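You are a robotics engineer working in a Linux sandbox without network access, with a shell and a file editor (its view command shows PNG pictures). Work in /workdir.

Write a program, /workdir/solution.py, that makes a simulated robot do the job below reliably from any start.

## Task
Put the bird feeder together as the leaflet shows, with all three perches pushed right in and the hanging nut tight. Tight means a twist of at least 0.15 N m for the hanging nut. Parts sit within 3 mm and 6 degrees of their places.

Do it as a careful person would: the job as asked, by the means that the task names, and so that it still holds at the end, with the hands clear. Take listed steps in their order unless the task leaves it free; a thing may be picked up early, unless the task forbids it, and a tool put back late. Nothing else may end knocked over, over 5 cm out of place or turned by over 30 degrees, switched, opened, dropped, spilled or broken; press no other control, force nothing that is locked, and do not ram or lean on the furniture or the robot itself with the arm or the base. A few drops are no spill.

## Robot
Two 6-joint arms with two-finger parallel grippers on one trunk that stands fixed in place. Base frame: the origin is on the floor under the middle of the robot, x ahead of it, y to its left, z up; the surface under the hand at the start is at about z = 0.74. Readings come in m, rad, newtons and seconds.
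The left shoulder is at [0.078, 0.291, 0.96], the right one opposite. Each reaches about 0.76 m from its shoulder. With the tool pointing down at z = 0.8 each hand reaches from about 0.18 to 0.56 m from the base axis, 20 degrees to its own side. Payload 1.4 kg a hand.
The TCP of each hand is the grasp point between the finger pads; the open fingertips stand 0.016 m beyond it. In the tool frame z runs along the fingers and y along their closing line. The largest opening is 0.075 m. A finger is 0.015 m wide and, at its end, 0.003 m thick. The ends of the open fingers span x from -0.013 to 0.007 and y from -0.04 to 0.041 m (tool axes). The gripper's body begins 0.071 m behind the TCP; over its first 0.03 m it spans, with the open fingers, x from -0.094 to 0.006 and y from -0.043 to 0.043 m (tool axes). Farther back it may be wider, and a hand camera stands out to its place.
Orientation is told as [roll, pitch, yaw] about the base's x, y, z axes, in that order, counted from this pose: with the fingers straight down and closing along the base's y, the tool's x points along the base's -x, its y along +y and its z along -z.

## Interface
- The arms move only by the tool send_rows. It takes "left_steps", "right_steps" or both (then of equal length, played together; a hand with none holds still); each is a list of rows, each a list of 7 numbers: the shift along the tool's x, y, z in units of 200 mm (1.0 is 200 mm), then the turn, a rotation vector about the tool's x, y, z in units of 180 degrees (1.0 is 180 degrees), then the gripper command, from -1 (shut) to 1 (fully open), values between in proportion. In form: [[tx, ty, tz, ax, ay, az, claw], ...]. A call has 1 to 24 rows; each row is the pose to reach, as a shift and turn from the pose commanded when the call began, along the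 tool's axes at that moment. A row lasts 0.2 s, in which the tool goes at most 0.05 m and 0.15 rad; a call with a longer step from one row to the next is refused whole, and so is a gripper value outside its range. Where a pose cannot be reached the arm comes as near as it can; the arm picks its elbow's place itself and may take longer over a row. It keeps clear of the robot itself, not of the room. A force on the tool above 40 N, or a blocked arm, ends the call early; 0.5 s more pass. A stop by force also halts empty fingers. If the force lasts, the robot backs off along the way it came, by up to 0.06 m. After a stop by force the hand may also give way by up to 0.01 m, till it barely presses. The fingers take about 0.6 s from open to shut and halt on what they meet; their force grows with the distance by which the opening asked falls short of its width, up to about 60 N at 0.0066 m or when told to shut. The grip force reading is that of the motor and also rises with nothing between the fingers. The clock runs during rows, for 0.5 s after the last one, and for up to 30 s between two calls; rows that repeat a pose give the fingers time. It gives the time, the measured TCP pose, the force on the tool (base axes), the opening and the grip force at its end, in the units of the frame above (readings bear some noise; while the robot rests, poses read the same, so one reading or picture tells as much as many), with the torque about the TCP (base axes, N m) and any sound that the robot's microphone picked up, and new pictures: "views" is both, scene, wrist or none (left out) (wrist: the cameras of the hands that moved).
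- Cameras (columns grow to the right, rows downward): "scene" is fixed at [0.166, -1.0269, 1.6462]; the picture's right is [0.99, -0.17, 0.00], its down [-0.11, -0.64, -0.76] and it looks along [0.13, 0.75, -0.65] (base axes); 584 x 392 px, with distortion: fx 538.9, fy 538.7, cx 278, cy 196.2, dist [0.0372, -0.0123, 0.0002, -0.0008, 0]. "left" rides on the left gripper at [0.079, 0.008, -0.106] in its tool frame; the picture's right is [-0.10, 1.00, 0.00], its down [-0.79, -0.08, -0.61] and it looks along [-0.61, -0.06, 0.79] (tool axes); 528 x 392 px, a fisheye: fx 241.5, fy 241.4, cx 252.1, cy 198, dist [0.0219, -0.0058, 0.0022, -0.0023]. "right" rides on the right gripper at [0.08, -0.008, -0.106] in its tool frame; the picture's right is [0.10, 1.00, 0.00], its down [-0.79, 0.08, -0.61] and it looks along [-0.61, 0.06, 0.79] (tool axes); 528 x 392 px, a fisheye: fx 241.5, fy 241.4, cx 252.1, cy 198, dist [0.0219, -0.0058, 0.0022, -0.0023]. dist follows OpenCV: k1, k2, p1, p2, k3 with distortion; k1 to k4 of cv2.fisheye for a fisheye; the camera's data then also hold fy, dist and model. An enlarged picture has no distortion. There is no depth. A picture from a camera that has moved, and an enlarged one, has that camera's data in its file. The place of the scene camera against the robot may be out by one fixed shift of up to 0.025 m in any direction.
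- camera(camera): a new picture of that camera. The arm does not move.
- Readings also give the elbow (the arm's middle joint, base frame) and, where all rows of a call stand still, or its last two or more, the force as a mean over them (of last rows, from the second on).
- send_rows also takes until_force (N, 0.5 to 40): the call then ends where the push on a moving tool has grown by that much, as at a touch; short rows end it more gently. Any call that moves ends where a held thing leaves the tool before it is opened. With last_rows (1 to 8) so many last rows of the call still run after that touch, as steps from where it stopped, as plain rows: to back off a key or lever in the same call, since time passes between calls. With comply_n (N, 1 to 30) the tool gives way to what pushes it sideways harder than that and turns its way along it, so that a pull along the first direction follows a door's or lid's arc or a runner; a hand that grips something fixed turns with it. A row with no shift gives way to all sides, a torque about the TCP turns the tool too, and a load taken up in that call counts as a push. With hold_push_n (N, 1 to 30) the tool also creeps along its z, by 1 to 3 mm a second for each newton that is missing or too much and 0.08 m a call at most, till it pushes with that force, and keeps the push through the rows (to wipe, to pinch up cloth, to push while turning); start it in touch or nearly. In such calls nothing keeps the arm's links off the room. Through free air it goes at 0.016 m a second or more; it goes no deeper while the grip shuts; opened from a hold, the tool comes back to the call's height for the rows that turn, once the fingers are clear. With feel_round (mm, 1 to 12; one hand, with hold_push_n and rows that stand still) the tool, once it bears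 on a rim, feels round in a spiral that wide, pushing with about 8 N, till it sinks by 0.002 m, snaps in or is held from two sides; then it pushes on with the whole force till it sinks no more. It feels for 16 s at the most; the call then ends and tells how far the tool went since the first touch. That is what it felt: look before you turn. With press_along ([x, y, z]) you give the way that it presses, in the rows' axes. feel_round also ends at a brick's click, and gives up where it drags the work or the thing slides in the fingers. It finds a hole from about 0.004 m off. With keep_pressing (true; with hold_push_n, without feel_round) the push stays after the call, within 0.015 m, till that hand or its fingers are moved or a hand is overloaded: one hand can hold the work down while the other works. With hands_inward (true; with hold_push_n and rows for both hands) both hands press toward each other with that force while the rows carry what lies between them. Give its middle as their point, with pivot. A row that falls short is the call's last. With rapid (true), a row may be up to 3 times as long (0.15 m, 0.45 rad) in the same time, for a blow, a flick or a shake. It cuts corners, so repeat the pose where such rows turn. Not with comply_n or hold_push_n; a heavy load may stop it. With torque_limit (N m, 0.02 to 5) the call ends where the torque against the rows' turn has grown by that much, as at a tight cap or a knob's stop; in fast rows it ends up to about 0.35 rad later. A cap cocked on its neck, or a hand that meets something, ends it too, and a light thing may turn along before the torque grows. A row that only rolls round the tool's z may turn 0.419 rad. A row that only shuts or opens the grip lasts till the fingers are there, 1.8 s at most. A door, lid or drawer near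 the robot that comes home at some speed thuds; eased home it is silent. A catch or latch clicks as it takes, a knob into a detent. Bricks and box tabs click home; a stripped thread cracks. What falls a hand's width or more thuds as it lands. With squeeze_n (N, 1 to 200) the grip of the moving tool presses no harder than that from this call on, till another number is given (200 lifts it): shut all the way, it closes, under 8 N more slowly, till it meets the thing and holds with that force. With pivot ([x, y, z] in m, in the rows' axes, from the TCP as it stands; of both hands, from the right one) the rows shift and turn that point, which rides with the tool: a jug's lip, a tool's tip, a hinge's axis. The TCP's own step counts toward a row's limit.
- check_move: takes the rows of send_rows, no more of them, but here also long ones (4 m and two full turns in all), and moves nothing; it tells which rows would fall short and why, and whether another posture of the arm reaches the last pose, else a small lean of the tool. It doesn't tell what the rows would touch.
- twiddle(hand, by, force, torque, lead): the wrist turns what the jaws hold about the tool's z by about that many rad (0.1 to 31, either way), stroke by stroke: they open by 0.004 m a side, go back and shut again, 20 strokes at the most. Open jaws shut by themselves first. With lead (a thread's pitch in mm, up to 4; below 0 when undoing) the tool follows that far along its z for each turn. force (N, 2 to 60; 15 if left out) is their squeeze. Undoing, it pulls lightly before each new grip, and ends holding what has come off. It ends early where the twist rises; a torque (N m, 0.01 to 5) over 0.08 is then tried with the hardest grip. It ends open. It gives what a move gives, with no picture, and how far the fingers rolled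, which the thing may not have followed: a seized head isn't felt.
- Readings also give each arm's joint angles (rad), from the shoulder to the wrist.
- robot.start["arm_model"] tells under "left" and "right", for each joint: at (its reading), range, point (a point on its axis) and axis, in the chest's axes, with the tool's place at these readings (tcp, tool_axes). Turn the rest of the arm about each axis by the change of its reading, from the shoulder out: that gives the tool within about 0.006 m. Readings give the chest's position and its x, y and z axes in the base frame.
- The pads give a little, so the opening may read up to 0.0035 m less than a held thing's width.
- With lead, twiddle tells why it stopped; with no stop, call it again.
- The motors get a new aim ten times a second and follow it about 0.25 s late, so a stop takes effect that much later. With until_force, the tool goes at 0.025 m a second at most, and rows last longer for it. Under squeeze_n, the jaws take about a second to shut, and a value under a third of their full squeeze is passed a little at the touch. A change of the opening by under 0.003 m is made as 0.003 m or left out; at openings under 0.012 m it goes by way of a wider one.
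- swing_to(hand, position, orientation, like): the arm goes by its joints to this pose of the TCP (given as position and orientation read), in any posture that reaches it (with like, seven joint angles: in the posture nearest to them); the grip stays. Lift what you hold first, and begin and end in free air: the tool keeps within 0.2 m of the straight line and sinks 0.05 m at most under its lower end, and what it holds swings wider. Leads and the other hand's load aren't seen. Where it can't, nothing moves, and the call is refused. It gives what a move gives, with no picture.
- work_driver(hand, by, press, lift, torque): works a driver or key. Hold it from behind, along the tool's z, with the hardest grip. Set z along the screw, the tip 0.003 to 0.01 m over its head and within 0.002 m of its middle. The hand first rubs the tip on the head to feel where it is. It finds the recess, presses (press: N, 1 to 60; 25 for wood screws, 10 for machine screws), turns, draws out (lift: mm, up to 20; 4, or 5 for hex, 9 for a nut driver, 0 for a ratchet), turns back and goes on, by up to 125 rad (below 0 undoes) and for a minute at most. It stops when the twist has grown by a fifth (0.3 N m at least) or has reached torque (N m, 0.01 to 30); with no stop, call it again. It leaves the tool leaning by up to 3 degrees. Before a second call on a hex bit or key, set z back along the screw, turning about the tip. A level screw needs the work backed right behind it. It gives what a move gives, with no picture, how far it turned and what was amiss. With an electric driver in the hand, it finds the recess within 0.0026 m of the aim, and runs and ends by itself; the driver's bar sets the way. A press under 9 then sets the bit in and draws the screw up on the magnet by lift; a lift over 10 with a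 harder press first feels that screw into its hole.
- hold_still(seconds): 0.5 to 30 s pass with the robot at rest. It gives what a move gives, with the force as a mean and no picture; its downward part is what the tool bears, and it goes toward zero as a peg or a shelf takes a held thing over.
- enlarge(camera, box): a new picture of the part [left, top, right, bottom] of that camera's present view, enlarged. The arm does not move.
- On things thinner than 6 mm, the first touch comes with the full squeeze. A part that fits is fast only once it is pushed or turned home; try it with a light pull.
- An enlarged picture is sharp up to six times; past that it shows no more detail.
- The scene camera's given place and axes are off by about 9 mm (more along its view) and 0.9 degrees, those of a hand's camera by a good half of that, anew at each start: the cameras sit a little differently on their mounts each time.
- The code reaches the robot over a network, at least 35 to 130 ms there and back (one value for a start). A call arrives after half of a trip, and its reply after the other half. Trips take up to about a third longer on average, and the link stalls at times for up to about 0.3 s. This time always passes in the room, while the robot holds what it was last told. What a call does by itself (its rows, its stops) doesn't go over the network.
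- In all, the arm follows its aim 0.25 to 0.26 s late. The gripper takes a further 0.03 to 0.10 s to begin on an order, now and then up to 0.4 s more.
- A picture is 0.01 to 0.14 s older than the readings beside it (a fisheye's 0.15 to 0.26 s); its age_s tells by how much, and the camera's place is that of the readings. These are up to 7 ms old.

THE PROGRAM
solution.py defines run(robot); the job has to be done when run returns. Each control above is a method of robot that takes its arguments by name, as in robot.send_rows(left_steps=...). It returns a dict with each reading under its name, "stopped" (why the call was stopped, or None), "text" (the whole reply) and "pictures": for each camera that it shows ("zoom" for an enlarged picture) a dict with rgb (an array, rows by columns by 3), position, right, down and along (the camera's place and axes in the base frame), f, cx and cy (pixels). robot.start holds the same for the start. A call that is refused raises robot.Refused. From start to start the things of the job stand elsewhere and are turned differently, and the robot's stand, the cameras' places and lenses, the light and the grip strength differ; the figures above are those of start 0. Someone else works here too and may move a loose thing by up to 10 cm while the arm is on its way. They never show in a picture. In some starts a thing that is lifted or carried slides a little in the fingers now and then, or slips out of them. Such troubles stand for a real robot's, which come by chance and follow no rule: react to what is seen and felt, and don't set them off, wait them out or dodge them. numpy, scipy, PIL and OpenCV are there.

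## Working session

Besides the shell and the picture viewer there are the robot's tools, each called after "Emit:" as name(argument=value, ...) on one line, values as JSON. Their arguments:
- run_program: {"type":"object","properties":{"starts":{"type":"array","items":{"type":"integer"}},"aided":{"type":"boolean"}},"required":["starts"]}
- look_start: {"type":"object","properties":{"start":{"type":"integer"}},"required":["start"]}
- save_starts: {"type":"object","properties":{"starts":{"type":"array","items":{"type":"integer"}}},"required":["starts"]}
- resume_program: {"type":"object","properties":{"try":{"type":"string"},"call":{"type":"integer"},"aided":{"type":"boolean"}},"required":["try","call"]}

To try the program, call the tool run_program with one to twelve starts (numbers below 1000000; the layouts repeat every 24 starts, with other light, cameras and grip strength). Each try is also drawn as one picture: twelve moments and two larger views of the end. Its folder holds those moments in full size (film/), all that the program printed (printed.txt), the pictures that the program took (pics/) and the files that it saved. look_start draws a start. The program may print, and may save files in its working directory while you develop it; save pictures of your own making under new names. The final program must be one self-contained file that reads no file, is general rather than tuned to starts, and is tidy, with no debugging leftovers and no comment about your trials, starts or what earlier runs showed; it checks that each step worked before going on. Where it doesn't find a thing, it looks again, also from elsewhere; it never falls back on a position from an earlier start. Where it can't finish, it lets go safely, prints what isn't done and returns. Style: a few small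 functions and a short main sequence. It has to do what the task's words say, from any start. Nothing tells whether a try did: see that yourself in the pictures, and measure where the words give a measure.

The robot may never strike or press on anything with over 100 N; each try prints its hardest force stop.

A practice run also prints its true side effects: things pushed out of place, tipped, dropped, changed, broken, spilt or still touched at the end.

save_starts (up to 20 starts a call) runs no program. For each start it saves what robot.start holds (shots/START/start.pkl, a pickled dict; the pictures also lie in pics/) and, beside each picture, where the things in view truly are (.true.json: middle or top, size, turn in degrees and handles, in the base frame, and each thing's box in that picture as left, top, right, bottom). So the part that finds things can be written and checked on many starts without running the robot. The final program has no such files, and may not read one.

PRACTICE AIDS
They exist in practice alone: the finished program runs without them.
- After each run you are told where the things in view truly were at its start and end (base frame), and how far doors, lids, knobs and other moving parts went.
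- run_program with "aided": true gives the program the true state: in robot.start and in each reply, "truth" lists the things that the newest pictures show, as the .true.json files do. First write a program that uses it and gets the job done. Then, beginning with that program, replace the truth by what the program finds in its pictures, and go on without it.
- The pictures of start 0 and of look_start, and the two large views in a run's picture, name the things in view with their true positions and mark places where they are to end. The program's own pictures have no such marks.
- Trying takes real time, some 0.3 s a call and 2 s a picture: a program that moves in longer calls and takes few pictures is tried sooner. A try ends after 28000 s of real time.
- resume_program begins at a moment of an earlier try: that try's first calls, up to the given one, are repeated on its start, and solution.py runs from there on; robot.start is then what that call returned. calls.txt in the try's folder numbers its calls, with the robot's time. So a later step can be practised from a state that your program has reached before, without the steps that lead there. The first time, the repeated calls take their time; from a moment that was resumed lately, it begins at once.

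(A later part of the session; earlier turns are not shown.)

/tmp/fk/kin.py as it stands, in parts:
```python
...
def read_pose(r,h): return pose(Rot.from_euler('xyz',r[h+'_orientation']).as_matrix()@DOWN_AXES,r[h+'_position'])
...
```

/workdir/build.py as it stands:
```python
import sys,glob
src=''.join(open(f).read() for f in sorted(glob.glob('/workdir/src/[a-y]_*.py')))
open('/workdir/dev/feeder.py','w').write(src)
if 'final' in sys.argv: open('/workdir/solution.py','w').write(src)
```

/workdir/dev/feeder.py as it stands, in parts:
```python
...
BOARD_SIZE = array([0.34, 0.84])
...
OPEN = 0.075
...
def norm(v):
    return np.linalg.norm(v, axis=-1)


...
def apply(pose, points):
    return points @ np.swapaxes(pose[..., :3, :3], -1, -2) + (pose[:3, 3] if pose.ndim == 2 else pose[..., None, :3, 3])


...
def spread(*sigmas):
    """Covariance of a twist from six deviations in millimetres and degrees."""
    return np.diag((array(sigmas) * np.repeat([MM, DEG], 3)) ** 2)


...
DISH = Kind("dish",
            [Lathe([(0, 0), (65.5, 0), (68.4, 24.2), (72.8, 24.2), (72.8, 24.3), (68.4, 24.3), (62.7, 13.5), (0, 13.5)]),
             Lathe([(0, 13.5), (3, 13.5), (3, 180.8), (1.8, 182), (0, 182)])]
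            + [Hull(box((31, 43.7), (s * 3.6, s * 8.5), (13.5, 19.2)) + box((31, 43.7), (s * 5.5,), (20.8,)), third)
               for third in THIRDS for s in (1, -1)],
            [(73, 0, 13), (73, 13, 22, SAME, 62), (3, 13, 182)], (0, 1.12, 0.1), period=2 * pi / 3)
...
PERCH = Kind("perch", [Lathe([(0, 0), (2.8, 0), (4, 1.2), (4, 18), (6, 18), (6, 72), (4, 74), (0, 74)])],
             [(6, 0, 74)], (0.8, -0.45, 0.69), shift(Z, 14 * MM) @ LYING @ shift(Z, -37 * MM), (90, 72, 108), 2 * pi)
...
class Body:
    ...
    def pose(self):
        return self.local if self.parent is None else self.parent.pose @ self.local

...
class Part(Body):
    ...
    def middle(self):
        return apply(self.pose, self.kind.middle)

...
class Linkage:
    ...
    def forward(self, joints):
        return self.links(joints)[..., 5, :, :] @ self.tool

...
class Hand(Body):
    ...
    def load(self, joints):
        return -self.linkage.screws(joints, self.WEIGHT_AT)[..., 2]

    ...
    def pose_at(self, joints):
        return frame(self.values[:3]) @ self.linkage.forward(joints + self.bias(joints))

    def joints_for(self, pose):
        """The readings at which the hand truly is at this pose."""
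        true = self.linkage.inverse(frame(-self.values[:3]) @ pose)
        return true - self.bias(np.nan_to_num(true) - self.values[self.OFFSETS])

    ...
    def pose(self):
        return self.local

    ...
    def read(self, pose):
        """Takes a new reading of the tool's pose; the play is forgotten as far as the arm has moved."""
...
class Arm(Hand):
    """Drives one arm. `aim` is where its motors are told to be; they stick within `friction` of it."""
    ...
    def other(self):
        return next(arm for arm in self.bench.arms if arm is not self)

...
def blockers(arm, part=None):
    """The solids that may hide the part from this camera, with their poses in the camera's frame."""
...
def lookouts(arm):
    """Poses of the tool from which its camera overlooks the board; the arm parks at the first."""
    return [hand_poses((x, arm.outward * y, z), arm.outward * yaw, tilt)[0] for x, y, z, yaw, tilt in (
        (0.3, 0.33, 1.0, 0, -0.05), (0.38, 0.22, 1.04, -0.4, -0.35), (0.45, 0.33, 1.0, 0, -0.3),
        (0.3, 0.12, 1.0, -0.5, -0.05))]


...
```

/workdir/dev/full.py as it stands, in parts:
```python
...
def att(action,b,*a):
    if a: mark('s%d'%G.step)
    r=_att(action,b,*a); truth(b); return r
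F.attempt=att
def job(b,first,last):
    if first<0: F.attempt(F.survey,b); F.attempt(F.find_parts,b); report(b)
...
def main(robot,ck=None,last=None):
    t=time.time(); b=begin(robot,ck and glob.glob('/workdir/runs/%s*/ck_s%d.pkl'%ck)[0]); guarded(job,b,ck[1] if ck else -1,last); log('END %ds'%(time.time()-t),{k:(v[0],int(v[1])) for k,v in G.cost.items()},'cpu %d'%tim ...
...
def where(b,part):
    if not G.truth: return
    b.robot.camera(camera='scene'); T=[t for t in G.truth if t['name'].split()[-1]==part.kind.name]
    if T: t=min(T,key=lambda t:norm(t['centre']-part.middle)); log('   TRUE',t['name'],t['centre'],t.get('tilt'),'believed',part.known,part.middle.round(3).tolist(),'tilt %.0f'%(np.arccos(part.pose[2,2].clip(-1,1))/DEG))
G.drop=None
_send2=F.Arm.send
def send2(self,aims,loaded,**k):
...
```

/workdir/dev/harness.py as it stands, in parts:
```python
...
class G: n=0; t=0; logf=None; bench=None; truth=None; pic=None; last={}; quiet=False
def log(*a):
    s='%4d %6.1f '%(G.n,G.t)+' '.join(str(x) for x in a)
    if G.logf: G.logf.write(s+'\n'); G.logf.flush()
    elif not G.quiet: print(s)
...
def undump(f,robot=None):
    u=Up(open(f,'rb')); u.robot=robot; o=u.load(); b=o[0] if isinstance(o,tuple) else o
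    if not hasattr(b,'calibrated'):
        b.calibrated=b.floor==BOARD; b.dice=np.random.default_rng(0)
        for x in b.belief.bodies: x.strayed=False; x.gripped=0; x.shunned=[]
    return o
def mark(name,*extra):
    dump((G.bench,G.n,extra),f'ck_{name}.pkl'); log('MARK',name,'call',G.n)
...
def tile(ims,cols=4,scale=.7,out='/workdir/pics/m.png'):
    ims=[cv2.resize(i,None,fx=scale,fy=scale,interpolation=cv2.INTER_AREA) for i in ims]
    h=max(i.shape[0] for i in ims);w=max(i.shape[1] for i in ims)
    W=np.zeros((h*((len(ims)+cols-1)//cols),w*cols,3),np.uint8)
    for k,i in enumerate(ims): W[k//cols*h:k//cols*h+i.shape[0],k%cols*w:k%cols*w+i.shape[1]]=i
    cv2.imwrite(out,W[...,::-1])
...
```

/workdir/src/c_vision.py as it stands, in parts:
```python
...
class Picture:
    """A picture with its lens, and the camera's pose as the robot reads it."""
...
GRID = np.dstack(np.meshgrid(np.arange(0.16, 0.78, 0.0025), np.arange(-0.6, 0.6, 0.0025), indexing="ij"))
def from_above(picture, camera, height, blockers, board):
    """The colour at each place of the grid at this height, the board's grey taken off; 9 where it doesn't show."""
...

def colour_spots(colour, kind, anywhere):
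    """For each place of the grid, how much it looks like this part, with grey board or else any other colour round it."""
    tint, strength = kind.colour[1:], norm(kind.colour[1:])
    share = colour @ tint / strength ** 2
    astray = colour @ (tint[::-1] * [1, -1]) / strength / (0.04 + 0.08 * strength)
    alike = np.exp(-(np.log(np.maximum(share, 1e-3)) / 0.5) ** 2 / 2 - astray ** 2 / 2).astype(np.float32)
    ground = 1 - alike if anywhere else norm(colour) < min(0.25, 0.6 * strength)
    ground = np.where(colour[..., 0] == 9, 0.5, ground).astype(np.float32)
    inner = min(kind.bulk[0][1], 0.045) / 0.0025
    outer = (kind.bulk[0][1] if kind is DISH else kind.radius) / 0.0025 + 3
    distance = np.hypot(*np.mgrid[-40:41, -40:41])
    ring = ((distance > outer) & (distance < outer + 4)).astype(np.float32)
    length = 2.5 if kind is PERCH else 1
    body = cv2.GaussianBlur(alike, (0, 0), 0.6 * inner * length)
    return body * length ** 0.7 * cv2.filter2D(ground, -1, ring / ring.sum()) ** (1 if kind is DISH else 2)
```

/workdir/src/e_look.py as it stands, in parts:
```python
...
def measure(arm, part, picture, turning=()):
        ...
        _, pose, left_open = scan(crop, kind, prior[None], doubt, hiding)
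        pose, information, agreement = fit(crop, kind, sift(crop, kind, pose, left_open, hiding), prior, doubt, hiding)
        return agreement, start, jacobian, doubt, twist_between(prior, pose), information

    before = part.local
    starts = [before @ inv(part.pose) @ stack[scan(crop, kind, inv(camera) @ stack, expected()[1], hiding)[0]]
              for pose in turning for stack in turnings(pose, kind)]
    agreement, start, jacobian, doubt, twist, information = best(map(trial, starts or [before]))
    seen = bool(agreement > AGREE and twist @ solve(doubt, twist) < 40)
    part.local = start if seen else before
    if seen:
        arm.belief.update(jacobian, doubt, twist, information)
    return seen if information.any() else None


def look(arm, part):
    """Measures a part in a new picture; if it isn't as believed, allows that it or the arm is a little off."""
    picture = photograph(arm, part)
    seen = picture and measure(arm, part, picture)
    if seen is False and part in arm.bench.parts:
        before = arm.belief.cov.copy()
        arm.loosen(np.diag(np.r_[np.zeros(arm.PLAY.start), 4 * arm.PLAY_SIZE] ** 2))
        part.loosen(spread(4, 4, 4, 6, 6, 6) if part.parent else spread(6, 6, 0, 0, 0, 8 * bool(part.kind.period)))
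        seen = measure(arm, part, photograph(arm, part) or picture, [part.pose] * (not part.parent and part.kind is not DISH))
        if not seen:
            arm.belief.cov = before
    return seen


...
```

```bash
cd /workdir; grep -h " see " runs/057*/log.txt runs/065*/log.txt runs/066*/log.txt | awk '$6=="ok"{c=$10; b=(c<5)?5:(c<10)?10:(c<15)?15:(c<20)?20:(c<25)?25:40; n[b]++} END{for(k in n)print k,n[k]}' | sort -n; grep -h " see " runs/057*/log.txt runs/065*/log.txt runs/066*/log.txt | awk '$10>14 && $8>0.5' | cut -c1-130 | head -50
```

```text
5 403
10 93
15 26
20 9
25 2
40 2
  57  114.7 see L nut ok agree 0.84 chi 18.0 size 33 [-15.   22.3  -1.6  -1.8  -1.5  -3.3] 0.9s
 352  540.5 see R collar ok agree 0.77 chi 17.8 size 181 [-4.3  0.4  1.4  0.1  0.6  0.1] 0.5s
 541  814.9 see R nut ok agree 0.60 chi 16.5 size 200 [-1.  -2.5 -0.7  0.5  0.4 -0.2] 0.7s
 721 1182.2 see L collar ok agree 0.59 chi 20.2 size 193 [ 1.5 -0.5  0.7 -0.3 -0.2  4.9] 0.6s
 730 1193.9 see L perch ok agree 0.86 chi 15.0 size 200 [-1.6 -2.6  0.9  3.2 -0.9  2.8] 0.2s
  21   50.1 see L dish ok agree 0.90 chi 25.5 size 200 [ 0.5 -3.1  8.1 -0.9  0.2 -0. ] 0.4s
  53  123.3 see L dish ok agree 0.87 chi 14.7 size 135 [-4.3  4.3 -2.8  0.5  0.4 -0.2] 0.6s
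  55  123.3 see L roof ok agree 0.95 chi 25.1 size 104 [ 34.  -42.7  -1.    0.1   0.2   0. ] 0.3s
  73  123.3 see R roof ok agree 0.96 chi 21.9 size 154 [-3.4 -7.8 -6.  -0.5  0.7 -0.3] 0.2s
  83  163.9 see L cone ok agree 0.92 chi 17.5 size 189 [-4.9  1.  -0.1  0.4  0.5 -0.1] 0.2s
 176  289.8 see L perch ok agree 0.97 chi 15.6 size 200 [ 0.7  2.1  0.6 -0.2  0.3  0.1] 0.2s
 294  469.8 see L dish ok agree 0.76 chi 14.1 size 200 [ 1.   0.6  0.9 -0.2  0.1  0.1] 0.8s
 298  511.5 see R perch ok agree 0.97 chi 17.0 size 200 [-1.1  3.7 -1.   0.7  1.1  1.1] 0.3s
 310  528.3 see R collar ok agree 0.81 chi 18.6 size 200 [-6.2 -0.8 -1.8 -0.2  0.6  0.5] 1.0s
 341  575.4 see R roof ok agree 0.95 chi 14.3 size 155 [-1.2 -4.5 -3.8 -0.5  0.4 -0.2] 0.3s
  63  109.5 see R roof ok agree 0.99 chi 14.3 size 152 [41.   7.1 -0.7  0.  -0.  -0. ] 0.2s
  87  154.2 see R cone ok agree 0.90 chi 18.7 size 200 [ 1.  -2.2 -1.1  0.1  0.3 -0.1] 0.2s
```

```bash
cd /workdir; grep -B6 -A3 -E "left the tool" runs/065*/log.txt runs/066*/log.txt | cut -c14-190 | head -50; grep -l "left the tool" runs/*/log.txt
```

```text
t88/log.txt- 202  316.1 > plan perch left 0.19 0s
t88/log.txt- 202  316.1 > grasp left perch
t88/log.txt- 205  325.2 see L perch ok agree 0.97 chi 1.1 size 200 [-1.  -0.4  0.   0.   0.3  0.1] 0.3s
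t88/log.txt- 207  327.4 see L perch ok agree 0.97 chi 0.6 size 200 [-0.3 -0.2 -0.2 -0.   0.1 -0. ] 0.3s
t88/log.txt- 211  333.6    grip l 0.0106 [0.4, -0.8, 1.2]
t88/log.txt- 213  335.5 see L perch ok agree 0.94 chi 2.1 size 197 [ 1.1  0.8  3.3 -0.  -0.9  0.4] 0.2s
t88/log.txt: 215  342.2   reply send_rows stopped in row 5 (left hand): the held thing left the tool; the commanded pose is now the measured one ['heard: thud', 'stopped in row 
t88/log.txt: 215  342.2 !! trouble: the left arm was stopped: stopped in row 5 (left hand): the held thing left the tool; the commanded pose is now the measured one
t88/log.txt- 215  342.2    at [('attempt', 1796), ('do_step', 1787), ('fit_perch', 1585), ('watch_near', 1186), ('watch', 1172), ('try_travel', 957), ('follow', 788), ('<genexpr
t88/log.txt- 216  342.2 see L dish ok agree 0.85 chi 2.7 size 137 [-0.6  1.4  0.9  0.   0.2 -0. ] 0.6s
t88/log.txt- 216  342.2 > sweep []

t88/log.txt- 413  721.5 > sweep []
t88/log.txt- 413  721.5 > plan tube left 1.00 0s
t88/log.txt- 413  721.5 > grasp left tube
t88/log.txt- 416  729.4 see L tube ok agree 0.89 chi 4.4 size 80 [-1.8  0.4 -1.4  0.2  0.4 -0.1] 0.2s
t88/log.txt- 418  731.6 see L tube ok agree 0.89 chi 2.0 size 80 [-1.   0.5 -0.1  0.2  0.2  0. ] 0.2s
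t88/log.txt- 420  736.9    grip l 0.0545 [-0.1, 0.5, 0.7]
t88/log.txt: 421  738.9   reply send_rows stopped in row 8 (left hand): the held thing left the tool; the commanded pose is now the measured one ['stopped in row 8 (left hand): 
t88/log.txt: 421  738.9 !! trouble: the left arm was stopped: stopped in row 8 (left hand): the held thing left the tool; the commanded pose is now the measured one
t88/log.txt- 421  738.9    at [('attempt', 1796), ('do_step', 1787), ('stack', 1672), ('pick', 1373), ('settle', 816), ('follow', 788), ('<genexpr>', 788), ('send', 765)]
t88/log.txt- 422  738.9 see R dish ok agree 0.75 chi 0.7 size 200 [-0.5 -1.   0.5 -0.  -0.  -0. ] 0.4s
t88/log.txt- 422  738.9 > sweep []

t37/log.txt-  88  156.1   reply send_rows None ['the right forearm leant on something, up to 4 N']
t37/log.txt-  91  161.0    grip r 0.0367 [0.6, 1.4, -0.5]
t37/log.txt-  94  163.8 see R cone ok agree 0.90 chi 0.9 size 198 [ 0.2 -0.1  1.7  1.2  0.7 -0. ] 0.2s
t37/log.txt-  95  167.4   reply send_rows None ['the right forearm leant on something, up to 4 N']
t37/log.txt-  97  170.4 see R dish ok agree 0.92 chi 11.0 size 200 [ 0.2 -3.9 -0.4 -0.3  0.1 -0.2] 0.3s
t37/log.txt-  98  170.4 see R rod ok agree 0.92 chi 3.2 size 156 [ 0.1 -0.6 -0.2  0.3  0.1 -0. ] 0.1s
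t37/log.txt: 100  175.6   reply send_rows stopped in row 6 (right hand): the held thing left the tool; the commanded pose is now the measured one ['heard: thud', 'stopped in row
t37/log.txt: 100  175.6 !! trouble: the right arm was stopped: stopped in row 6 (right hand): the held thing left the tool; the commanded pose is now the measured one
t37/log.txt- 100  175.6    at [('attempt', 1796), ('do_step', 1787), ('stack', 1679), ('travel', 947), ('try_travel', 957), ('follow', 788), ('<genexpr>', 788), ('send', 765)]
t37/log.txt- 101  175.6 see R dish ok agree 0.95 chi 4.8 size 200 [-2.4  1.7  0.4  0.2  0.3  0.2] 0.3s
t37/log.txt- 101  175.6 > sweep []
runs/030_start9/log.txt
runs/065_start88/log.txt
runs/066_start37/log.txt
```

```bash
cd /workdir; python3 - <<'E'
import sys; sys.path.insert(0,'dev'); from ed import *
sub('c_vision.py','','') if 0 else None
sub('e_look.py','twist @ solve(doubt, twist) < 40)','twist @ solve(doubt, twist) < 25)')
sub('e_look.py','spread(6, 6, 0, 0, 0, 8 * bool','spread(12, 12, 0, 0, 0, 8 * bool')
s=open('dev/full.py').read()
a=s.index('G.drop=None\n_send2')
s=s[:a]+'''G.drop=None; G.chaos=None
_send2=F.Arm.send
def send2(self,aims,loaded,**k):
    j=G.drop(self,aims) if G.drop and self.held else None
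    if j is not None and j is not False:
        G.drop=None; j=len(aims)//2 if j is True else j; part=next(p for p in self.held if p.parent is self); gripped=self.gripped; self.gripped=0
        if j: _send2(self,aims[:j],True)
        log('!! injected drop',part.kind.name,'from dish',((part.middle-G.bench.dish.pose[:3,3])*1e3).round())
        self.claw=min(1,2*(self.gap+.006)/OPEN-1); _send2(self,(aims[j:]+aims[-1:]*3)[:3],True); self.claw=-1; self.gripped=gripped
        try: return _send2(self,[self.aim]*4,True)
        finally: where(G.bench,part)
    return _send2(self,aims,loaded,**k)
F.Arm.send=send2
def near_dish(r,skip=0.0):
    "drops the part once it is within r of the dish's axis and has gone skip further"
    gone=[0.0]
    def f(arm,aims):
        part=next(p for p in arm.held if p.parent is arm)
        if part.kind is DISH or part.picked_at is None: return None
        P=apply(arm.pose_at(array([arm.joints]+list(aims)))@part.local,part.kind.middle[None])[:,0]
        for j in range(1,len(P)):
            if gone[0] or norm((P[j]-G.bench.dish.middle)[:2])<r:
                gone[0]+=1e-6+norm(P[j]-P[j-1])
                if gone[0]>skip: return j
    return f
def chaos(seed,steps=range(8)):
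    def arm_it():
        d=np.random.default_rng(seed*100+G.step); G.drop=near_dish(d.uniform(.02,.13),d.choice([0,0,d.uniform(0,.06)])) if G.step in steps else None
    G.chaos=arm_it
'''
s=s.replace("    if a: mark('s%d'%G.step)\n","    if a:\n        mark('s%d'%G.step)\n        if G.chaos: G.chaos()\n")
open('dev/full.py','w').write(s)
E
python3 build.py; cat > solution.py <<'E'
import sys; sys.path.insert(0,'/workdir/dev')
import full
def run(robot): full.chaos(1); full.main(robot,None,8)
E
python3 -c "import solution"
```

```text
(no output)
```

Emit:
run_program(starts=[38], aided=true)

```text
start 38: the program ran to its end; ended at 623 s after 435 calls; force stops 0; side effects: none; picture: runs/070_start38/film.png
truly, at the start (base frame, m): feeder dish middle [0.511, 0.084, 0.84], turned 113.0 degrees; seed cone middle [0.372, 0.009, 0.762], turned -27.0 degrees; port collar middle [0.484, 0.429, 0.778], turned -168.0 degrees; perch middle [0.421, -0.115, 0.763], turned -90.0 degrees; perch middle [0.421, -0.175, 0.763], turned -90.0 degrees; perch middle [0.421, -0.235, 0.763], turned -90.0 degrees; seed tube middle [0.301, 0.114, 0.788], turned -61.0 degrees; feeder roof middle [0.524, -0.358, 0.765], turned -94.0 degrees; hanging nut middle [0.526, -0.254, 0.758], turned 16.0 degrees; bird feeder parts board middle [0.49, 0.055, 0.751], turned -90.0 degrees; coffee bean beaker middle [0.49, -0.7, 0.92], turned 90.0 degrees; sponge middle [0.635, -0.605, 0.896]
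truly, at the end (base frame, m): feeder dish middle [0.511, 0.084, 0.84], turned 113.0 degrees; seed cone middle [0.372, 0.009, 0.762], turned -27.0 degrees; port collar middle [0.484, 0.429, 0.778], turned -168.0 degrees; perch middle [0.421, -0.115, 0.763], turned -90.0 degrees; perch middle [0.421, -0.175, 0.763], turned -90.0 degrees; perch middle [0.421, -0.235, 0.763], turned -90.0 degrees; seed tube middle [0.301, 0.114, 0.788], turned -61.0 degrees; feeder roof middle [0.524, -0.358, 0.765], turned -94.0 degrees; hanging nut middle [0.526, -0.254, 0.758], turned 16.0 degrees; bird feeder parts board middle [0.49, 0.055, 0.751], turned -90.0 degrees; coffee bean beaker middle [0.49, -0.7, 0.92], turned 90.0 degrees; sponge middle [0.635, -0.605, 0.896]
94 trouble: cannot find the tube
120 trouble: cannot find the tube
146 trouble: cannot find the tube
172 trouble: cannot find the tube
198 trouble: cannot find the tube
224 trouble: cannot find the tube
250 trouble: cannot find the tube
277 trouble: cannot find the tube
303 trouble: cannot find the tube
329 trouble: cannot find the tube
355 trouble: cannot find the tube
381 trouble: cannot find the tube
407 trouble: cannot find the tube
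433 trouble: cannot find the tube
434 not done: cone
```

```bash
cd /workdir; python3 - <<'E'
import json,glob
for n in range(24):
    T={}
    for f in sorted(glob.glob(f'shots/{n}/pics/*.true.json')):
        d=json.load(open(f)); d=d if isinstance(d,list) else d.get('things',d)
        for t in d: T[t['name'].split()[-1]]=t
    b=T['board']['centre']
    print(n,'board',b[:2],' '.join('%s(%d,%d,z%d,t%s)'%(k[:3],1e3*(T[k]['centre'][0]-b[0]),1e3*(T[k]['centre'][1]-b[1]),1e3*T[k]['centre'][2],T[k].get('tilt')) for k in ('dish','cone','collar','tube','roof','nut') if k in T))
E
sed -n 30,75p runs/070*/log.txt | cut -c1-150
```

```text
0 board [0.381, -0.032] dis(-46,125,z840,t0) con(-152,-72,z762,t0) col(-108,316,z778,t0) tub(16,339,z791,t0) roo(75,-208,z765,t0) nut(99,-378,z758,t110)
1 board [0.393, 0.053] dis(51,-17,z840,t0) con(128,208,z762,t0) col(21,171,z778,t0) tub(21,363,z791,t0) roo(-150,-27,z765,t0) nut(56,-288,z758,t110)
2 board [0.431, 0.003] dis(-80,57,z840,t0) con(117,139,z762,t0) col(118,224,z778,t0) tub(-129,214,z791,t0) roo(114,-157,z765,t0) nut(-24,-335,z758,t110)
3 board [0.481, 0.059] dis(-90,-63,z840,t0) con(-120,214,z762,t0) col(-28,412,z778,t0) tub(27,273,z791,t0) roo(92,-156,z765,t0) nut(100,-359,z758,t110)
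4 board [0.39, 0.005] dis(-15,-32,z840,t0) con(61,100,z762,t0) col(73,250,z778,t0) tub(-165,114,z791,t0) roo(119,-184,z765,t0) nut(1,-310,z758,t110)
5 board [0.388, 0.014] dis(40,7,z840,t0) con(151,223,z762,t0) col(-61,371,z778,t0) tub(-122,262,z791,t0) roo(50,-212,z765,t0) nut(14,-338,z758,t110)
6 board [0.439, -0.026] dis(-99,-67,z840,t0) con(-148,55,z762,t0) col(1,408,z778,t0) tub(64,275,z791,t0) roo(110,-162,z765,t0) nut(15,-308,z758,t110)
  57  110.2 see L perch NO agree 0.36 chi 1.6 size 117 vs 0.34 [10.8 -0.4  0.5  0.2 -0.  -0.1] 0.9s
  57  110.2 > try_place left perch [0.29 0.25]
  58  110.2 see L perch NO agree 0.36 chi 2.4 size 121 vs 0.35 [13.1 -0.3  0.7  0.1  0.  -0.1] 0.6s
  58  110.2 > try_place left perch [0.29 0.22]
  59  110.2 see L perch NO agree 0.36 chi 3.5 size 117 vs 0.32 [12.7 -8.8  1.4  0.4 -0.  -0.2] 0.9s
  59  110.2 > try_place left perch [0.29 0.25]
  60  110.2 see L perch NO agree 0.36 chi 2.1 size 122 vs 0.34 [10.8 -5.6  0.2  0.4 -0.  -0.1] 0.6s
  60  110.2 > try_place left nut [0.29 0.32]
  61  110.2 see L nut NO agree 0.29 chi 2.6 size 84 vs 0.28 [-2.7  1.7 -0.8  0.   4.4 -0.3] 1.7s
  61  110.2 > try_place left nut [0.29 0.37]
  62  110.2 see L nut NO agree 0.27 chi 3.4 size 84 vs 0.27 [-2.5 -6.5 -0.9 -0.1  4.4  0. ] 2.2s
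  63  110.2 > try_place right perch [ 0.41 -0.13]
  64  110.2 see R perch ok agree 0.92 chi 0.9 size 101 vs 0.53 [-1.3  0.4 -4.  -0.   0.8  0. ] 1.1s
  64  110.2 > try_place right perch [ 0.41 -0.25]
  65  110.2 see R perch ok agree 0.97 chi 0.8 size 126 vs 0.54 [-2.7  4.4 -3.1  0.   0.3 -0.3] 0.6s
  65  110.2 > try_place right perch [ 0.41 -0.19]
  66  110.2 see R perch ok agree 0.94 chi 0.6 size 114 vs 0.52 [-2.4  3.8 -2.8 -0.   0.3 -0.3] 0.6s
  66  110.2 > try_place right nut [ 0.28 -0.24]
  67  110.2 see R nut NO agree 0.24 chi 3.8 size 76 vs 0.22 [ 1.5  5.6 -1.  -0.2  4.3  9.6] 2.1s
  67  110.2 > try_place right nut [ 0.29 -0.27]
  68  110.2 see R nut NO agree 0.28 chi 2.8 size 79 vs 0.27 [-1.3  4.1 -0.8  0.1  4.6 -0.2] 2.2s
  70  141.6 > try_place left nut [0.66 0.07]
  71  141.6 see L nut NO agree 0.22 chi 8.9 size 59 vs 0.21 [  6.3 -19.1   0.5   1.1   1.1   3.4] 2.4s
  71  141.6 > try_place left nut [0.65 0.1 ]
  72  141.6 see L nut NO agree 0.20 chi 3.1 size 59 vs 0.17 [ 8.8 -6.1 -0.   1.2  2.1 -4.4] 2.9s
  74  152.4 > try_place left nut [0.66 0.13]
  75  152.4 see L nut NO agree 0.21 chi 2.0 size 62 vs 0.18 [ 8.4  4.   0.3 -0.7  1.  -0.2] 2.5s
  75  152.4 > try_place left nut [0.66 0.07]
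  76  152.4 see L nut NO agree 0.25 chi 1.1 size 55 vs 0.17 [ 6.7  2.7 -0.1 -0.5 -0.1  1.2] 1.7s
  78  161.0 > try_place left nut [0.66 0.1 ]
  79  161.0 see L nut NO agree 0.24 chi 6.0 size 63 vs 0.19 [ 9.5  9.   0.   0.7  4.3 -6.2] 1.5s
  79  161.0 > try_place left nut [0.66 0.13]
  80  161.0 see L nut NO agree 0.26 chi 2.2 size 64 vs 0.17 [ 9.2 -2.7  0.4 -0.2  1.2  1. ] 2.0s
  82  168.9 > try_place left nut [0.29 0.32]
  83  168.9 see L nut NO agree 0.31 chi 1.9 size 85 vs 0.30 [-0.3 -0.6 -0.9 -0.1  4.  -0.1] 1.6s
  83  168.9 > try_place left nut [0.65 0.12]
  84  168.9 see L nut NO agree 0.21 chi 9.4 size 53 vs 0.16 [17.4 11.9  0.4  0.  -0.4  2.2] 1.5s
  86  176.8 > try_place right roof [ 0.51 -0.35]
  87  176.8 see R roof ok agree 0.89 chi 2.8 size 116 [  8.4 -15.2  -0.8  -0.1   0.2   0. ] 0.2s
  87  176.8 > try_place right nut [ 0.52 -0.25]
  88  176.8 see R nut ok agree 0.93 chi 0.6 size 62 vs 0.44 [-0.1 -4.5 -0.3 -0.4 -0.1 -4.1] 1.4s
  94  189.7 !! trouble: cannot find the tube
  94  189.7    at [('attempt', 1947), ('find_parts', 1353), ('take_stock', 1306)]
  95  189.7 see L dish ok agree 0.81 chi 3.7 size 200 [-0.   2.9 -1.3  0.3  0.   0.1] 0.4s
  96  189.7 see R roof ok agree 0.89 chi 7.0 size 178 [-2.7 -4.6 -2.9 -0.2  0.4 -0.2] 0.2s
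  97  189.7 see L collar ok agree 0.90 chi 0.4 size 161 [-0.1  0.1  0.1  0.   0.1  0. ] 0.4sTraceback (most recent call last):
  File "<stdin>", line 7, in <module>
KeyError: 'board'
```

View /workdir/runs/070_start38/film.png

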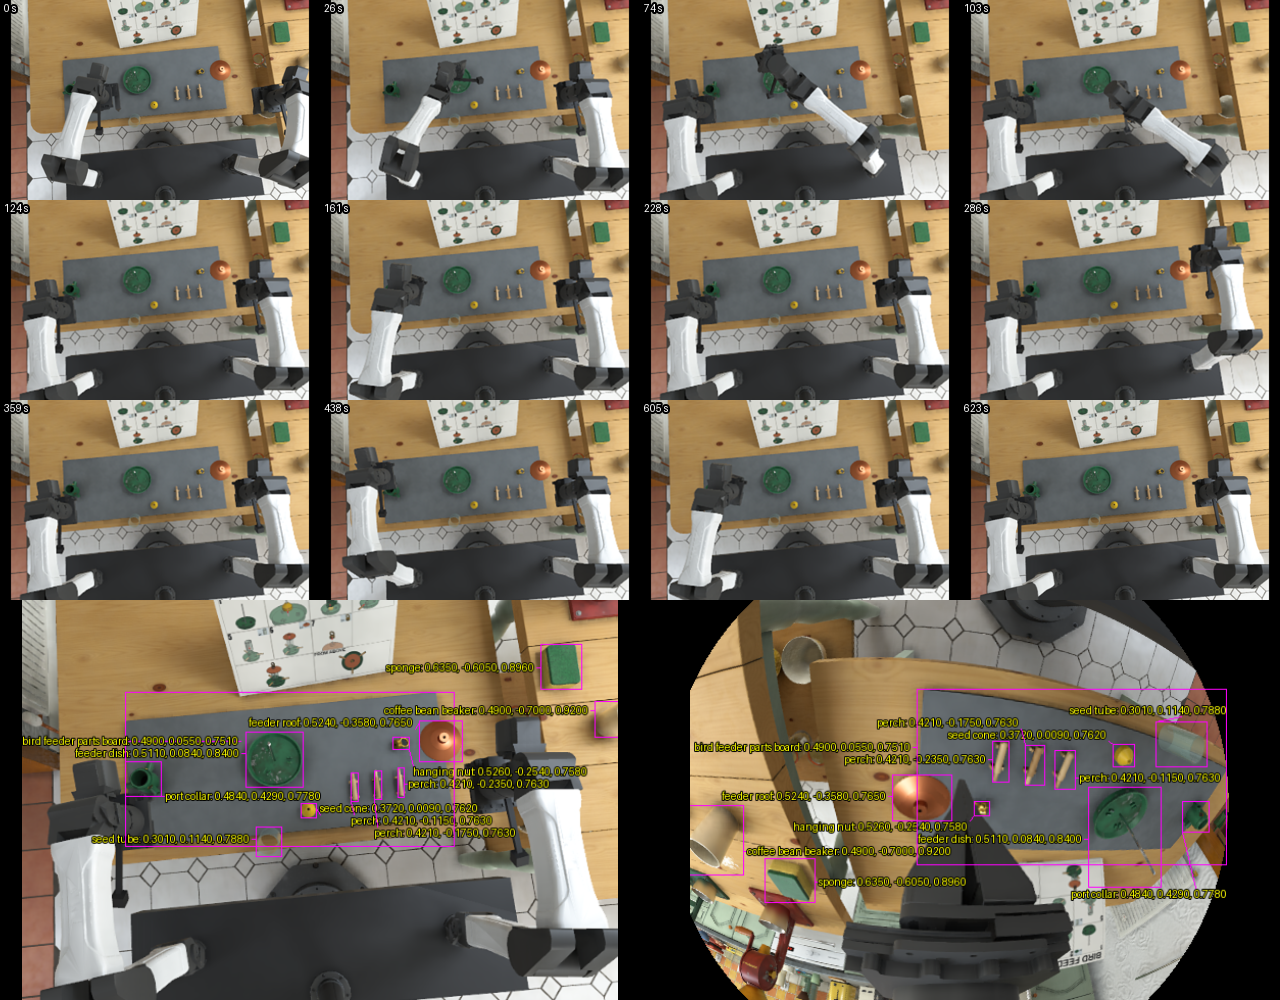

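```bash
cd /workdir; python3 - <<'E'
import json,glob
for n in range(24):
    T={};P=[]
    for f in sorted(glob.glob(f'shots/{n}/pics/*.true.json')):
        d=json.load(open(f)); d=d if isinstance(d,list) else d.get('things',d)
        for t in d:
            T[t['name'].split()[-1]]=t
            if t['name']=='perch': P.append(t['centre'])
    p=max(P,key=lambda c:c[1]); b=T['board']['centre'] if 'board' in T else [p[0]+.069,p[1]+.172]
    print(n,'board %.2f %.2f'%tuple(b[:2]),' '.join('%s(%d,%d,z%d%s)'%(k[:3],1e3*(T[k]['centre'][0]-b[0]),1e3*(T[k]['centre'][1]-b[1]),1e3*T[k]['centre'][2],',t%s'%T[k].get('tilt') if T[k].get('tilt') not in (0,110) else '') for k in ('dish','cone','collar','tube','roof','nut') if k in T))
E
cat shots/14/pics/*left*.true.json | python3 -c "
import sys,json
d=json.load(sys.stdin)
for t in (d if isinstance(d,list) else d['things']): print(t)" | head -5 | cut -c1-400
```

```text
0 board 0.38 -0.03 dis(-46,125,z840) con(-152,-72,z762) col(-108,316,z778) tub(16,339,z791) roo(75,-208,z765) nut(99,-378,z758)
1 board 0.39 0.05 dis(51,-17,z840) con(128,208,z762) col(21,171,z778) tub(21,363,z791) roo(-150,-27,z765) nut(56,-288,z758)
2 board 0.43 0.00 dis(-80,57,z840) con(117,139,z762) col(118,224,z778) tub(-129,214,z791) roo(114,-157,z765) nut(-24,-335,z758)
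3 board 0.48 0.06 dis(-90,-63,z840) con(-120,214,z762) col(-28,412,z778) tub(27,273,z791) roo(92,-156,z765) nut(100,-359,z758)
4 board 0.39 0.01 dis(-15,-32,z840) con(61,100,z762) col(73,250,z778) tub(-165,114,z791) roo(119,-184,z765) nut(1,-310,z758)
5 board 0.39 0.01 dis(40,7,z840) con(151,223,z762) col(-61,371,z778) tub(-122,262,z791) roo(50,-212,z765) nut(14,-338,z758)
6 board 0.44 -0.03 dis(-99,-67,z840) con(-148,55,z762) col(1,408,z778) tub(64,275,z791) roo(110,-162,z765) nut(15,-308,z758)
7 board 0.54 -0.08 dis(-70,31,z840) con(-108,147,z762) col(-150,243,z778) tub(24,220,z791) roo(94,53,z765) nut(36,-319,z758)
8 board 0.39 -0.00 dis(19,0,z840) con(-26,171,z762) col(-99,286,z778) tub(86,312,z791) roo(-142,17,z765) nut(138,-379,z758)
9 board 0.38 0.02 dis(-80,23,z840) con(-135,180,z762) col(-105,288,z778) tub(-4,181,z791) roo(85,-183,z765) nut(43,-325,z758)
10 board 0.40 -0.04 dis(-99,25,z840) con(-86,310,z762) col(89,288,z778) tub(76,119,z791) roo(73,-160,z765) nut(41,-395,z758)
11 board 0.39 0.10 dis(19,-1,z840) con(-179,82,z759,t20) col(121,181,z778) tub(-45,357,z791) roo(-140,-75,z765) nut(73,-335,z758)
12 board 0.39 -0.04 dis(-5,46,z840) con(-179,-107,z760,t24) col(79,199,z778) tub(-165,52,z791) roo(102,-217,z765) nut(139,-371,z758)
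13 board 0.49 -0.05 dis(-8,-2,z840) con(-133,68,z762) col(18,191,z778) tub(28,388,z791) roo(163,-329,z765) nut(18,-404,z758)
14 board 0.49 0.06 dis(21,29,z840) con(-118,-46,z762) col(-6,374,z778) tub(-189,59,z788,t14) roo(34,-413,z765) nut(36,-309,z758)
15 board 0.33 0.02 dis(-20,30,z840) con(20,175,z762) col(-73,376,z778) tub(48,385,z791) roo(51,-247,z765) nut(91,-390,z758)
16 board 0.33 0.08 dis(-81,-7,z840) con(-89,245,z762) col(115,145,z778) tub(47,344,z791) roo(113,-186,z765) nut(-39,-329,z758)
17 board 0.34 0.01 dis(9,-10,z840) con(-105,231,z762) col(35,188,z778) tub(-28,352,z791) roo(102,-201,z765) nut(32,-323,z758)
18 board 0.44 0.01 dis(20,0,z840) con(136,113,z762) col(114,265,z778) tub(3,338,z791) roo(-151,-22,z765) nut(11,-395,z758)
19 board 0.44 0.01 dis(35,28,z840) con(-128,-53,z762) col(-85,298,z778) tub(-104,64,z791) roo(173,-306,z765,t9) nut(5,-363,z758)
20 board 0.34 0.06 dis(-77,3,z840) con(103,37,z762) col(25,365,z778) tub(-80,251,z791) roo(59,-193,z765) nut(25,-393,z758)
21 board 0.44 0.05 dis(-31,-17,z840) con(-64,231,z762) col(-11,334,z778) tub(-160,231,z791) roo(176,-326,z765) nut(76,-387,z758)
22 board 0.39 -0.10 dis(-50,32,z840) con(-178,109,z760,t26) col(105,150,z778) tub(78,272,z791) roo(66,-220,z765) nut(-9,-329,z758)
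23 board 0.49 -0.04 dis(9,-27,z840) con(-101,271,z762) col(41,190,z778) tub(-134,157,z791) roo(99,-241,z765) nut(101,-378,z758)
{'name': 'feeder dish', 'centre': [0.511, 0.084, 0.84], 'size': [0.146, 0.146, 0.182], 'yaw': 113.0, 'tilt': 0, 'foot_top_z': [0.749, 0.931], 'box': [155, 172, 238, 245]}
{'name': 'seed cone', 'centre': [0.372, 0.009, 0.762], 'size': [0.038, 0.036, 0.027], 'yaw': -27.0, 'tilt': 0, 'foot_top_z': [0.749, 0.776], 'box': [124, 123, 150, 151]}
{'name': 'port collar', 'centre': [0.484, 0.429, 0.778], 'size': [0.091, 0.079, 0.059], 'yaw': -168.0, 'tilt': 0, 'foot_top_z': [0.749, 0.808], 'box': [373, 171, 419, 220]}
{'name': 'perch', 'centre': [0.421, -0.115, 0.763], 'size': [0.012, 0.012, 0.074], 'yaw': -90.0, 'tilt': 90, 'foot_top_z': [0.757, 0.769], 'box': [77, 152, 98, 191]}
{'name': 'perch', 'centre': [0.421, -0.175, 0.763], 'size': [0.012, 0.012, 0.074], 'yaw': -90.0, 'tilt': 90, 'foot_top_z': [0.757, 0.769], 'box': [56, 155, 77, 192]}
```

```bash
cd /workdir; grep -E "^ +250 |board" runs/070*/log.txt | cut -c1-170 | tail -14; grep -h " board \[" runs/05[7-9]*/log.txt runs/06*/log.txt | cut -c1-120; python3 - <<'E'
import json,glob,cv2,numpy as np
fs=[f for f in sorted(glob.glob('runs/070*/pics/*.json')) if 'true' not in f and json.load(open(f)).get('model')=='fisheye']
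print(len(fs),[f.split('/')[-1] for f in fs[:24]])
ims=[cv2.imread(f[:-4]+'png') for f in fs[6:18]]
cv2.imwrite('pics/m.png',np.vstack([np.hstack(ims[k:k+3]) for k in (0,3,6)]))
E
```

```text
 250  391.0 !! trouble: cannot find the tube
 250  391.0    at [('attempt', 1947), ('find_parts', 1353), ('take_stock', 1306)]
 251  391.0 board [[0.303, -0.37], [0.643, 0.47]]
  57  114.7 board [[0.36, -0.493], [0.7, 0.347]]
  64  113.4 board [[0.148, -0.345], [0.488, 0.495]]
 378  580.4 board [[0.145, -0.345], [0.485, 0.495]]
  75  123.4 board [[0.15, -0.348], [0.49, 0.492]]
  71  123.3 board [[0.15, -0.348], [0.49, 0.492]]
  70  136.6 board [[0.305, -0.478], [0.645, 0.362]]
 161  267.8 DROP collar board [0.445, 0.08] 0.2
 196  328.0 DROP perch board [0.375, -0.161] 0.13
 253  396.4 DROP roof board [0.57, -0.322] 0.11
 291  455.1 DROP nut board [0.367, 0.132] 0.17
147 ['000_left.json', '000_right.json', '009_left.json', '035_left.json', '037_left.json', '061_right.json', '064_right.json', '067_left.json', '080_right.json', '089_left.json', '094_left.json', '099_left.json', '103_left.json', '108_right.json', '113_right.json', '115_right.json', '117_right.json', '127_left.json', '128_right.json', '130_left.json', '132_left.json', '135_left.json', '137_left.json', '139_right.json']
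```

View /workdir/pics/m.png

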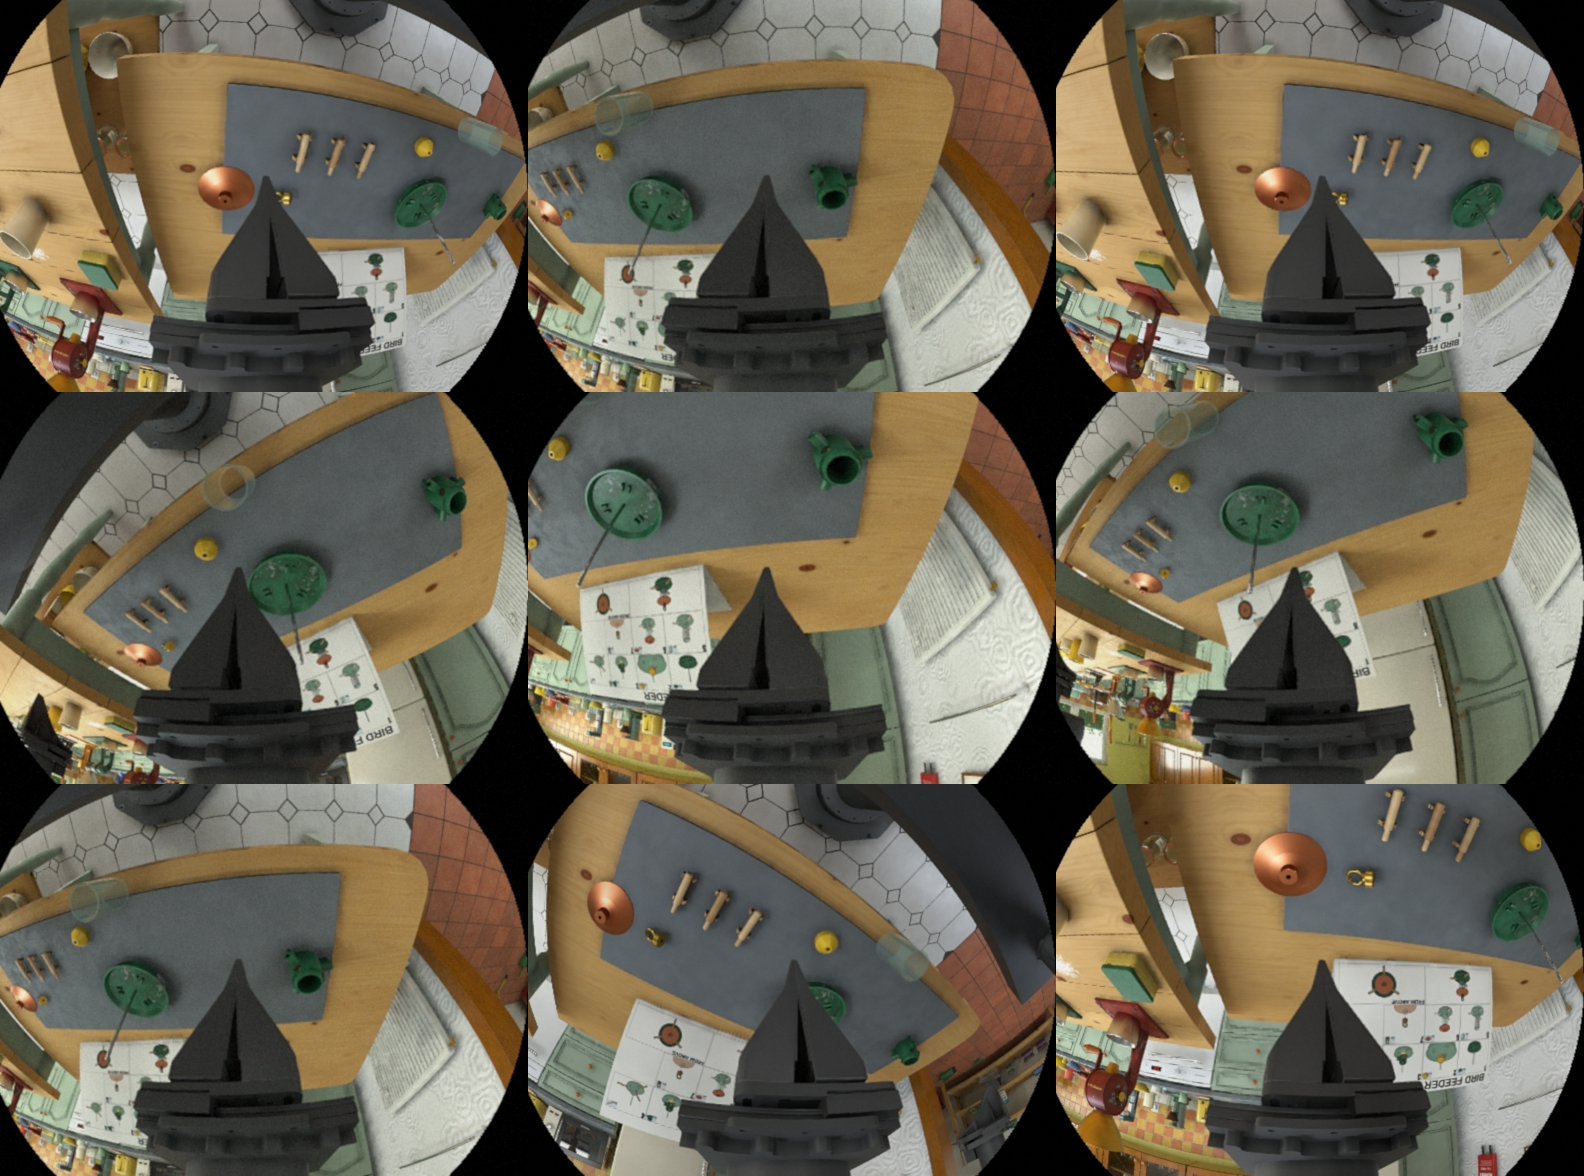

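```bash
cd /workdir; python3 - <<'E'
import sys; sys.path.insert(0,'dev'); from ed import *
cut('c_vision.py','def colour_spots(',None,'''def surroundings(colour):
    """The usual colour at each place's distance from the robot; the edges of board and table run across the grid."""
    beside = np.sort([np.roll(colour, step, 1) for step in range(-70, 71, 7)], 0)
    return np.take_along_axis(beside, (beside < 9).sum(0, keepdims=True) // 2, 0)[0]


def colour_spots(colour, kind, anywhere):
    """For each place of the grid, how much it looks like this part, with plain ground or else any other colour round it."""
    ground = surroundings(colour) * (kind is not DISH)
    tint, change = kind.colour[1:] - ground * (0.5 if kind.clear else 1), colour - ground
    strength = np.maximum(norm(tint), 0.5 * norm(kind.colour))
    share = (change * tint).sum(-1) / strength ** 2
    astray = (change * tint[..., ::-1] * [1, -1]).sum(-1) / strength / (0.04 + 0.08 * strength)
    alike = np.exp(-(np.log(np.maximum(share, 1e-3)) / 0.5) ** 2 / 2 - astray ** 2 / 2) * (colour[..., 0] < 9)
    plain = 1 - alike if anywhere else np.minimum(norm(change), norm(colour)) < np.minimum(0.25, 0.6 * strength)
    plain = np.where(colour[..., 0] == 9, 0.5, plain)
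    inner = min(kind.bulk[0][1], 0.045) / 0.0025
    outer = (kind.bulk[0][1] if kind is DISH else kind.radius) / 0.0025 + 3
    distance = np.hypot(*np.mgrid[-40:41, -40:41])
    ring = (distance > outer) & (distance < outer + 4)
    length = 2.5 if kind is PERCH else 1
    body = cv2.GaussianBlur(alike, (0, 0), 0.6 * inner * length)
    return body * length ** 0.7 * cv2.filter2D(plain, -1, ring / ring.sum()) ** (1 if kind is DISH else 2)
''')
E
python3 build.py; cat > /tmp/sp.py <<'E'
import sys; sys.path.insert(0,'/workdir/dev')
from harness import *
def pics(run):
    for f in sorted(glob.glob(run+'/pics/*.json')):
        d=json.load(open(f))
        if 'true' not in f and d.get('model')=='fisheye' and '000_' not in f:
            d['rgb']=cv2.imread(f[:-4]+'png')[...,::-1].copy(); yield f,Picture(d)
if __name__=='__main__':
    run=glob.glob('/workdir/runs/%s*'%sys.argv[1])[0]; b=undump(run+'/ck_%s.pkl'%sys.argv[2])[0]; part=getattr(b,sys.argv[3]); at=array(eval(sys.argv[4])); part.known=False
    ims=[]
    for f,p in list(pics(run))[int(sys.argv[5]):int(sys.argv[6])]:
        arm=b.left if 'left' in f else b.right; arm.other.read(arm.other.linkage.forward(arm.other.joints_for(lookouts(arm.other)[0]))); arm.read(p.read_pose@inv(arm.mount))
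        h=apply(part.kind.rest,part.kind.middle)[2]; c=from_above(p,arm.camera.pose,h,blockers(arm),b.board); t=time.time(); s=colour_spots(c,part.kind,False); t=time.time()-t
        near=norm(GRID-at)<.03; out=(abs(GRID-b.board.mean(0))-BOARD_SIZE/2).max(-1)<.04
        print(f[-14:],'true %.2f'%s[near].max(),GRID[near][s[near].argmax()],'other %.2f'%(s*out*(norm(GRID-at)>.05)).max(),'%.2fs'%t)
        g=c-surroundings(c); ims+=[np.clip(np.dstack([128-g[...,0]*200,128+g[...,0]*200,128-g[...,1]*100]),0,255).astype(np.uint8),np.dstack([np.clip(s*600,0,255).astype(np.uint8)]*3)]
    tile(ims[:16],4,.8)
E
python3 /tmp/sp.py 070 s0 tube "(0.29,0.114)" 1 13
```

```text
/035_left.json true 0.43 [0.29 0.09] other 0.27 0.09s
/037_left.json true 0.62 [0.28 0.11] other 0.29 0.09s
061_right.json true 0.46 [0.29 0.09] other 0.49 0.09s
064_right.json true 0.27 [0.31 0.12] other 0.36 0.09s
/067_left.json true 0.63 [0.28 0.11] other 0.28 0.09s
080_right.json true 0.27 [0.31 0.12] other 0.37 0.09s
/089_left.json true 0.15 [0.28 0.08] other 0.09 0.09s
/094_left.json true 0.00 [0.32 0.13] other 0.07 0.09s
/099_left.json true 0.43 [0.29 0.09] other 0.29 0.09s
/103_left.json true 0.63 [0.28 0.11] other 0.27 0.09s
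108_right.json true 0.47 [0.29 0.12] other 0.45 0.09s
113_right.json true 0.00 [0.32 0.1 ] other 0.07 0.09s
```

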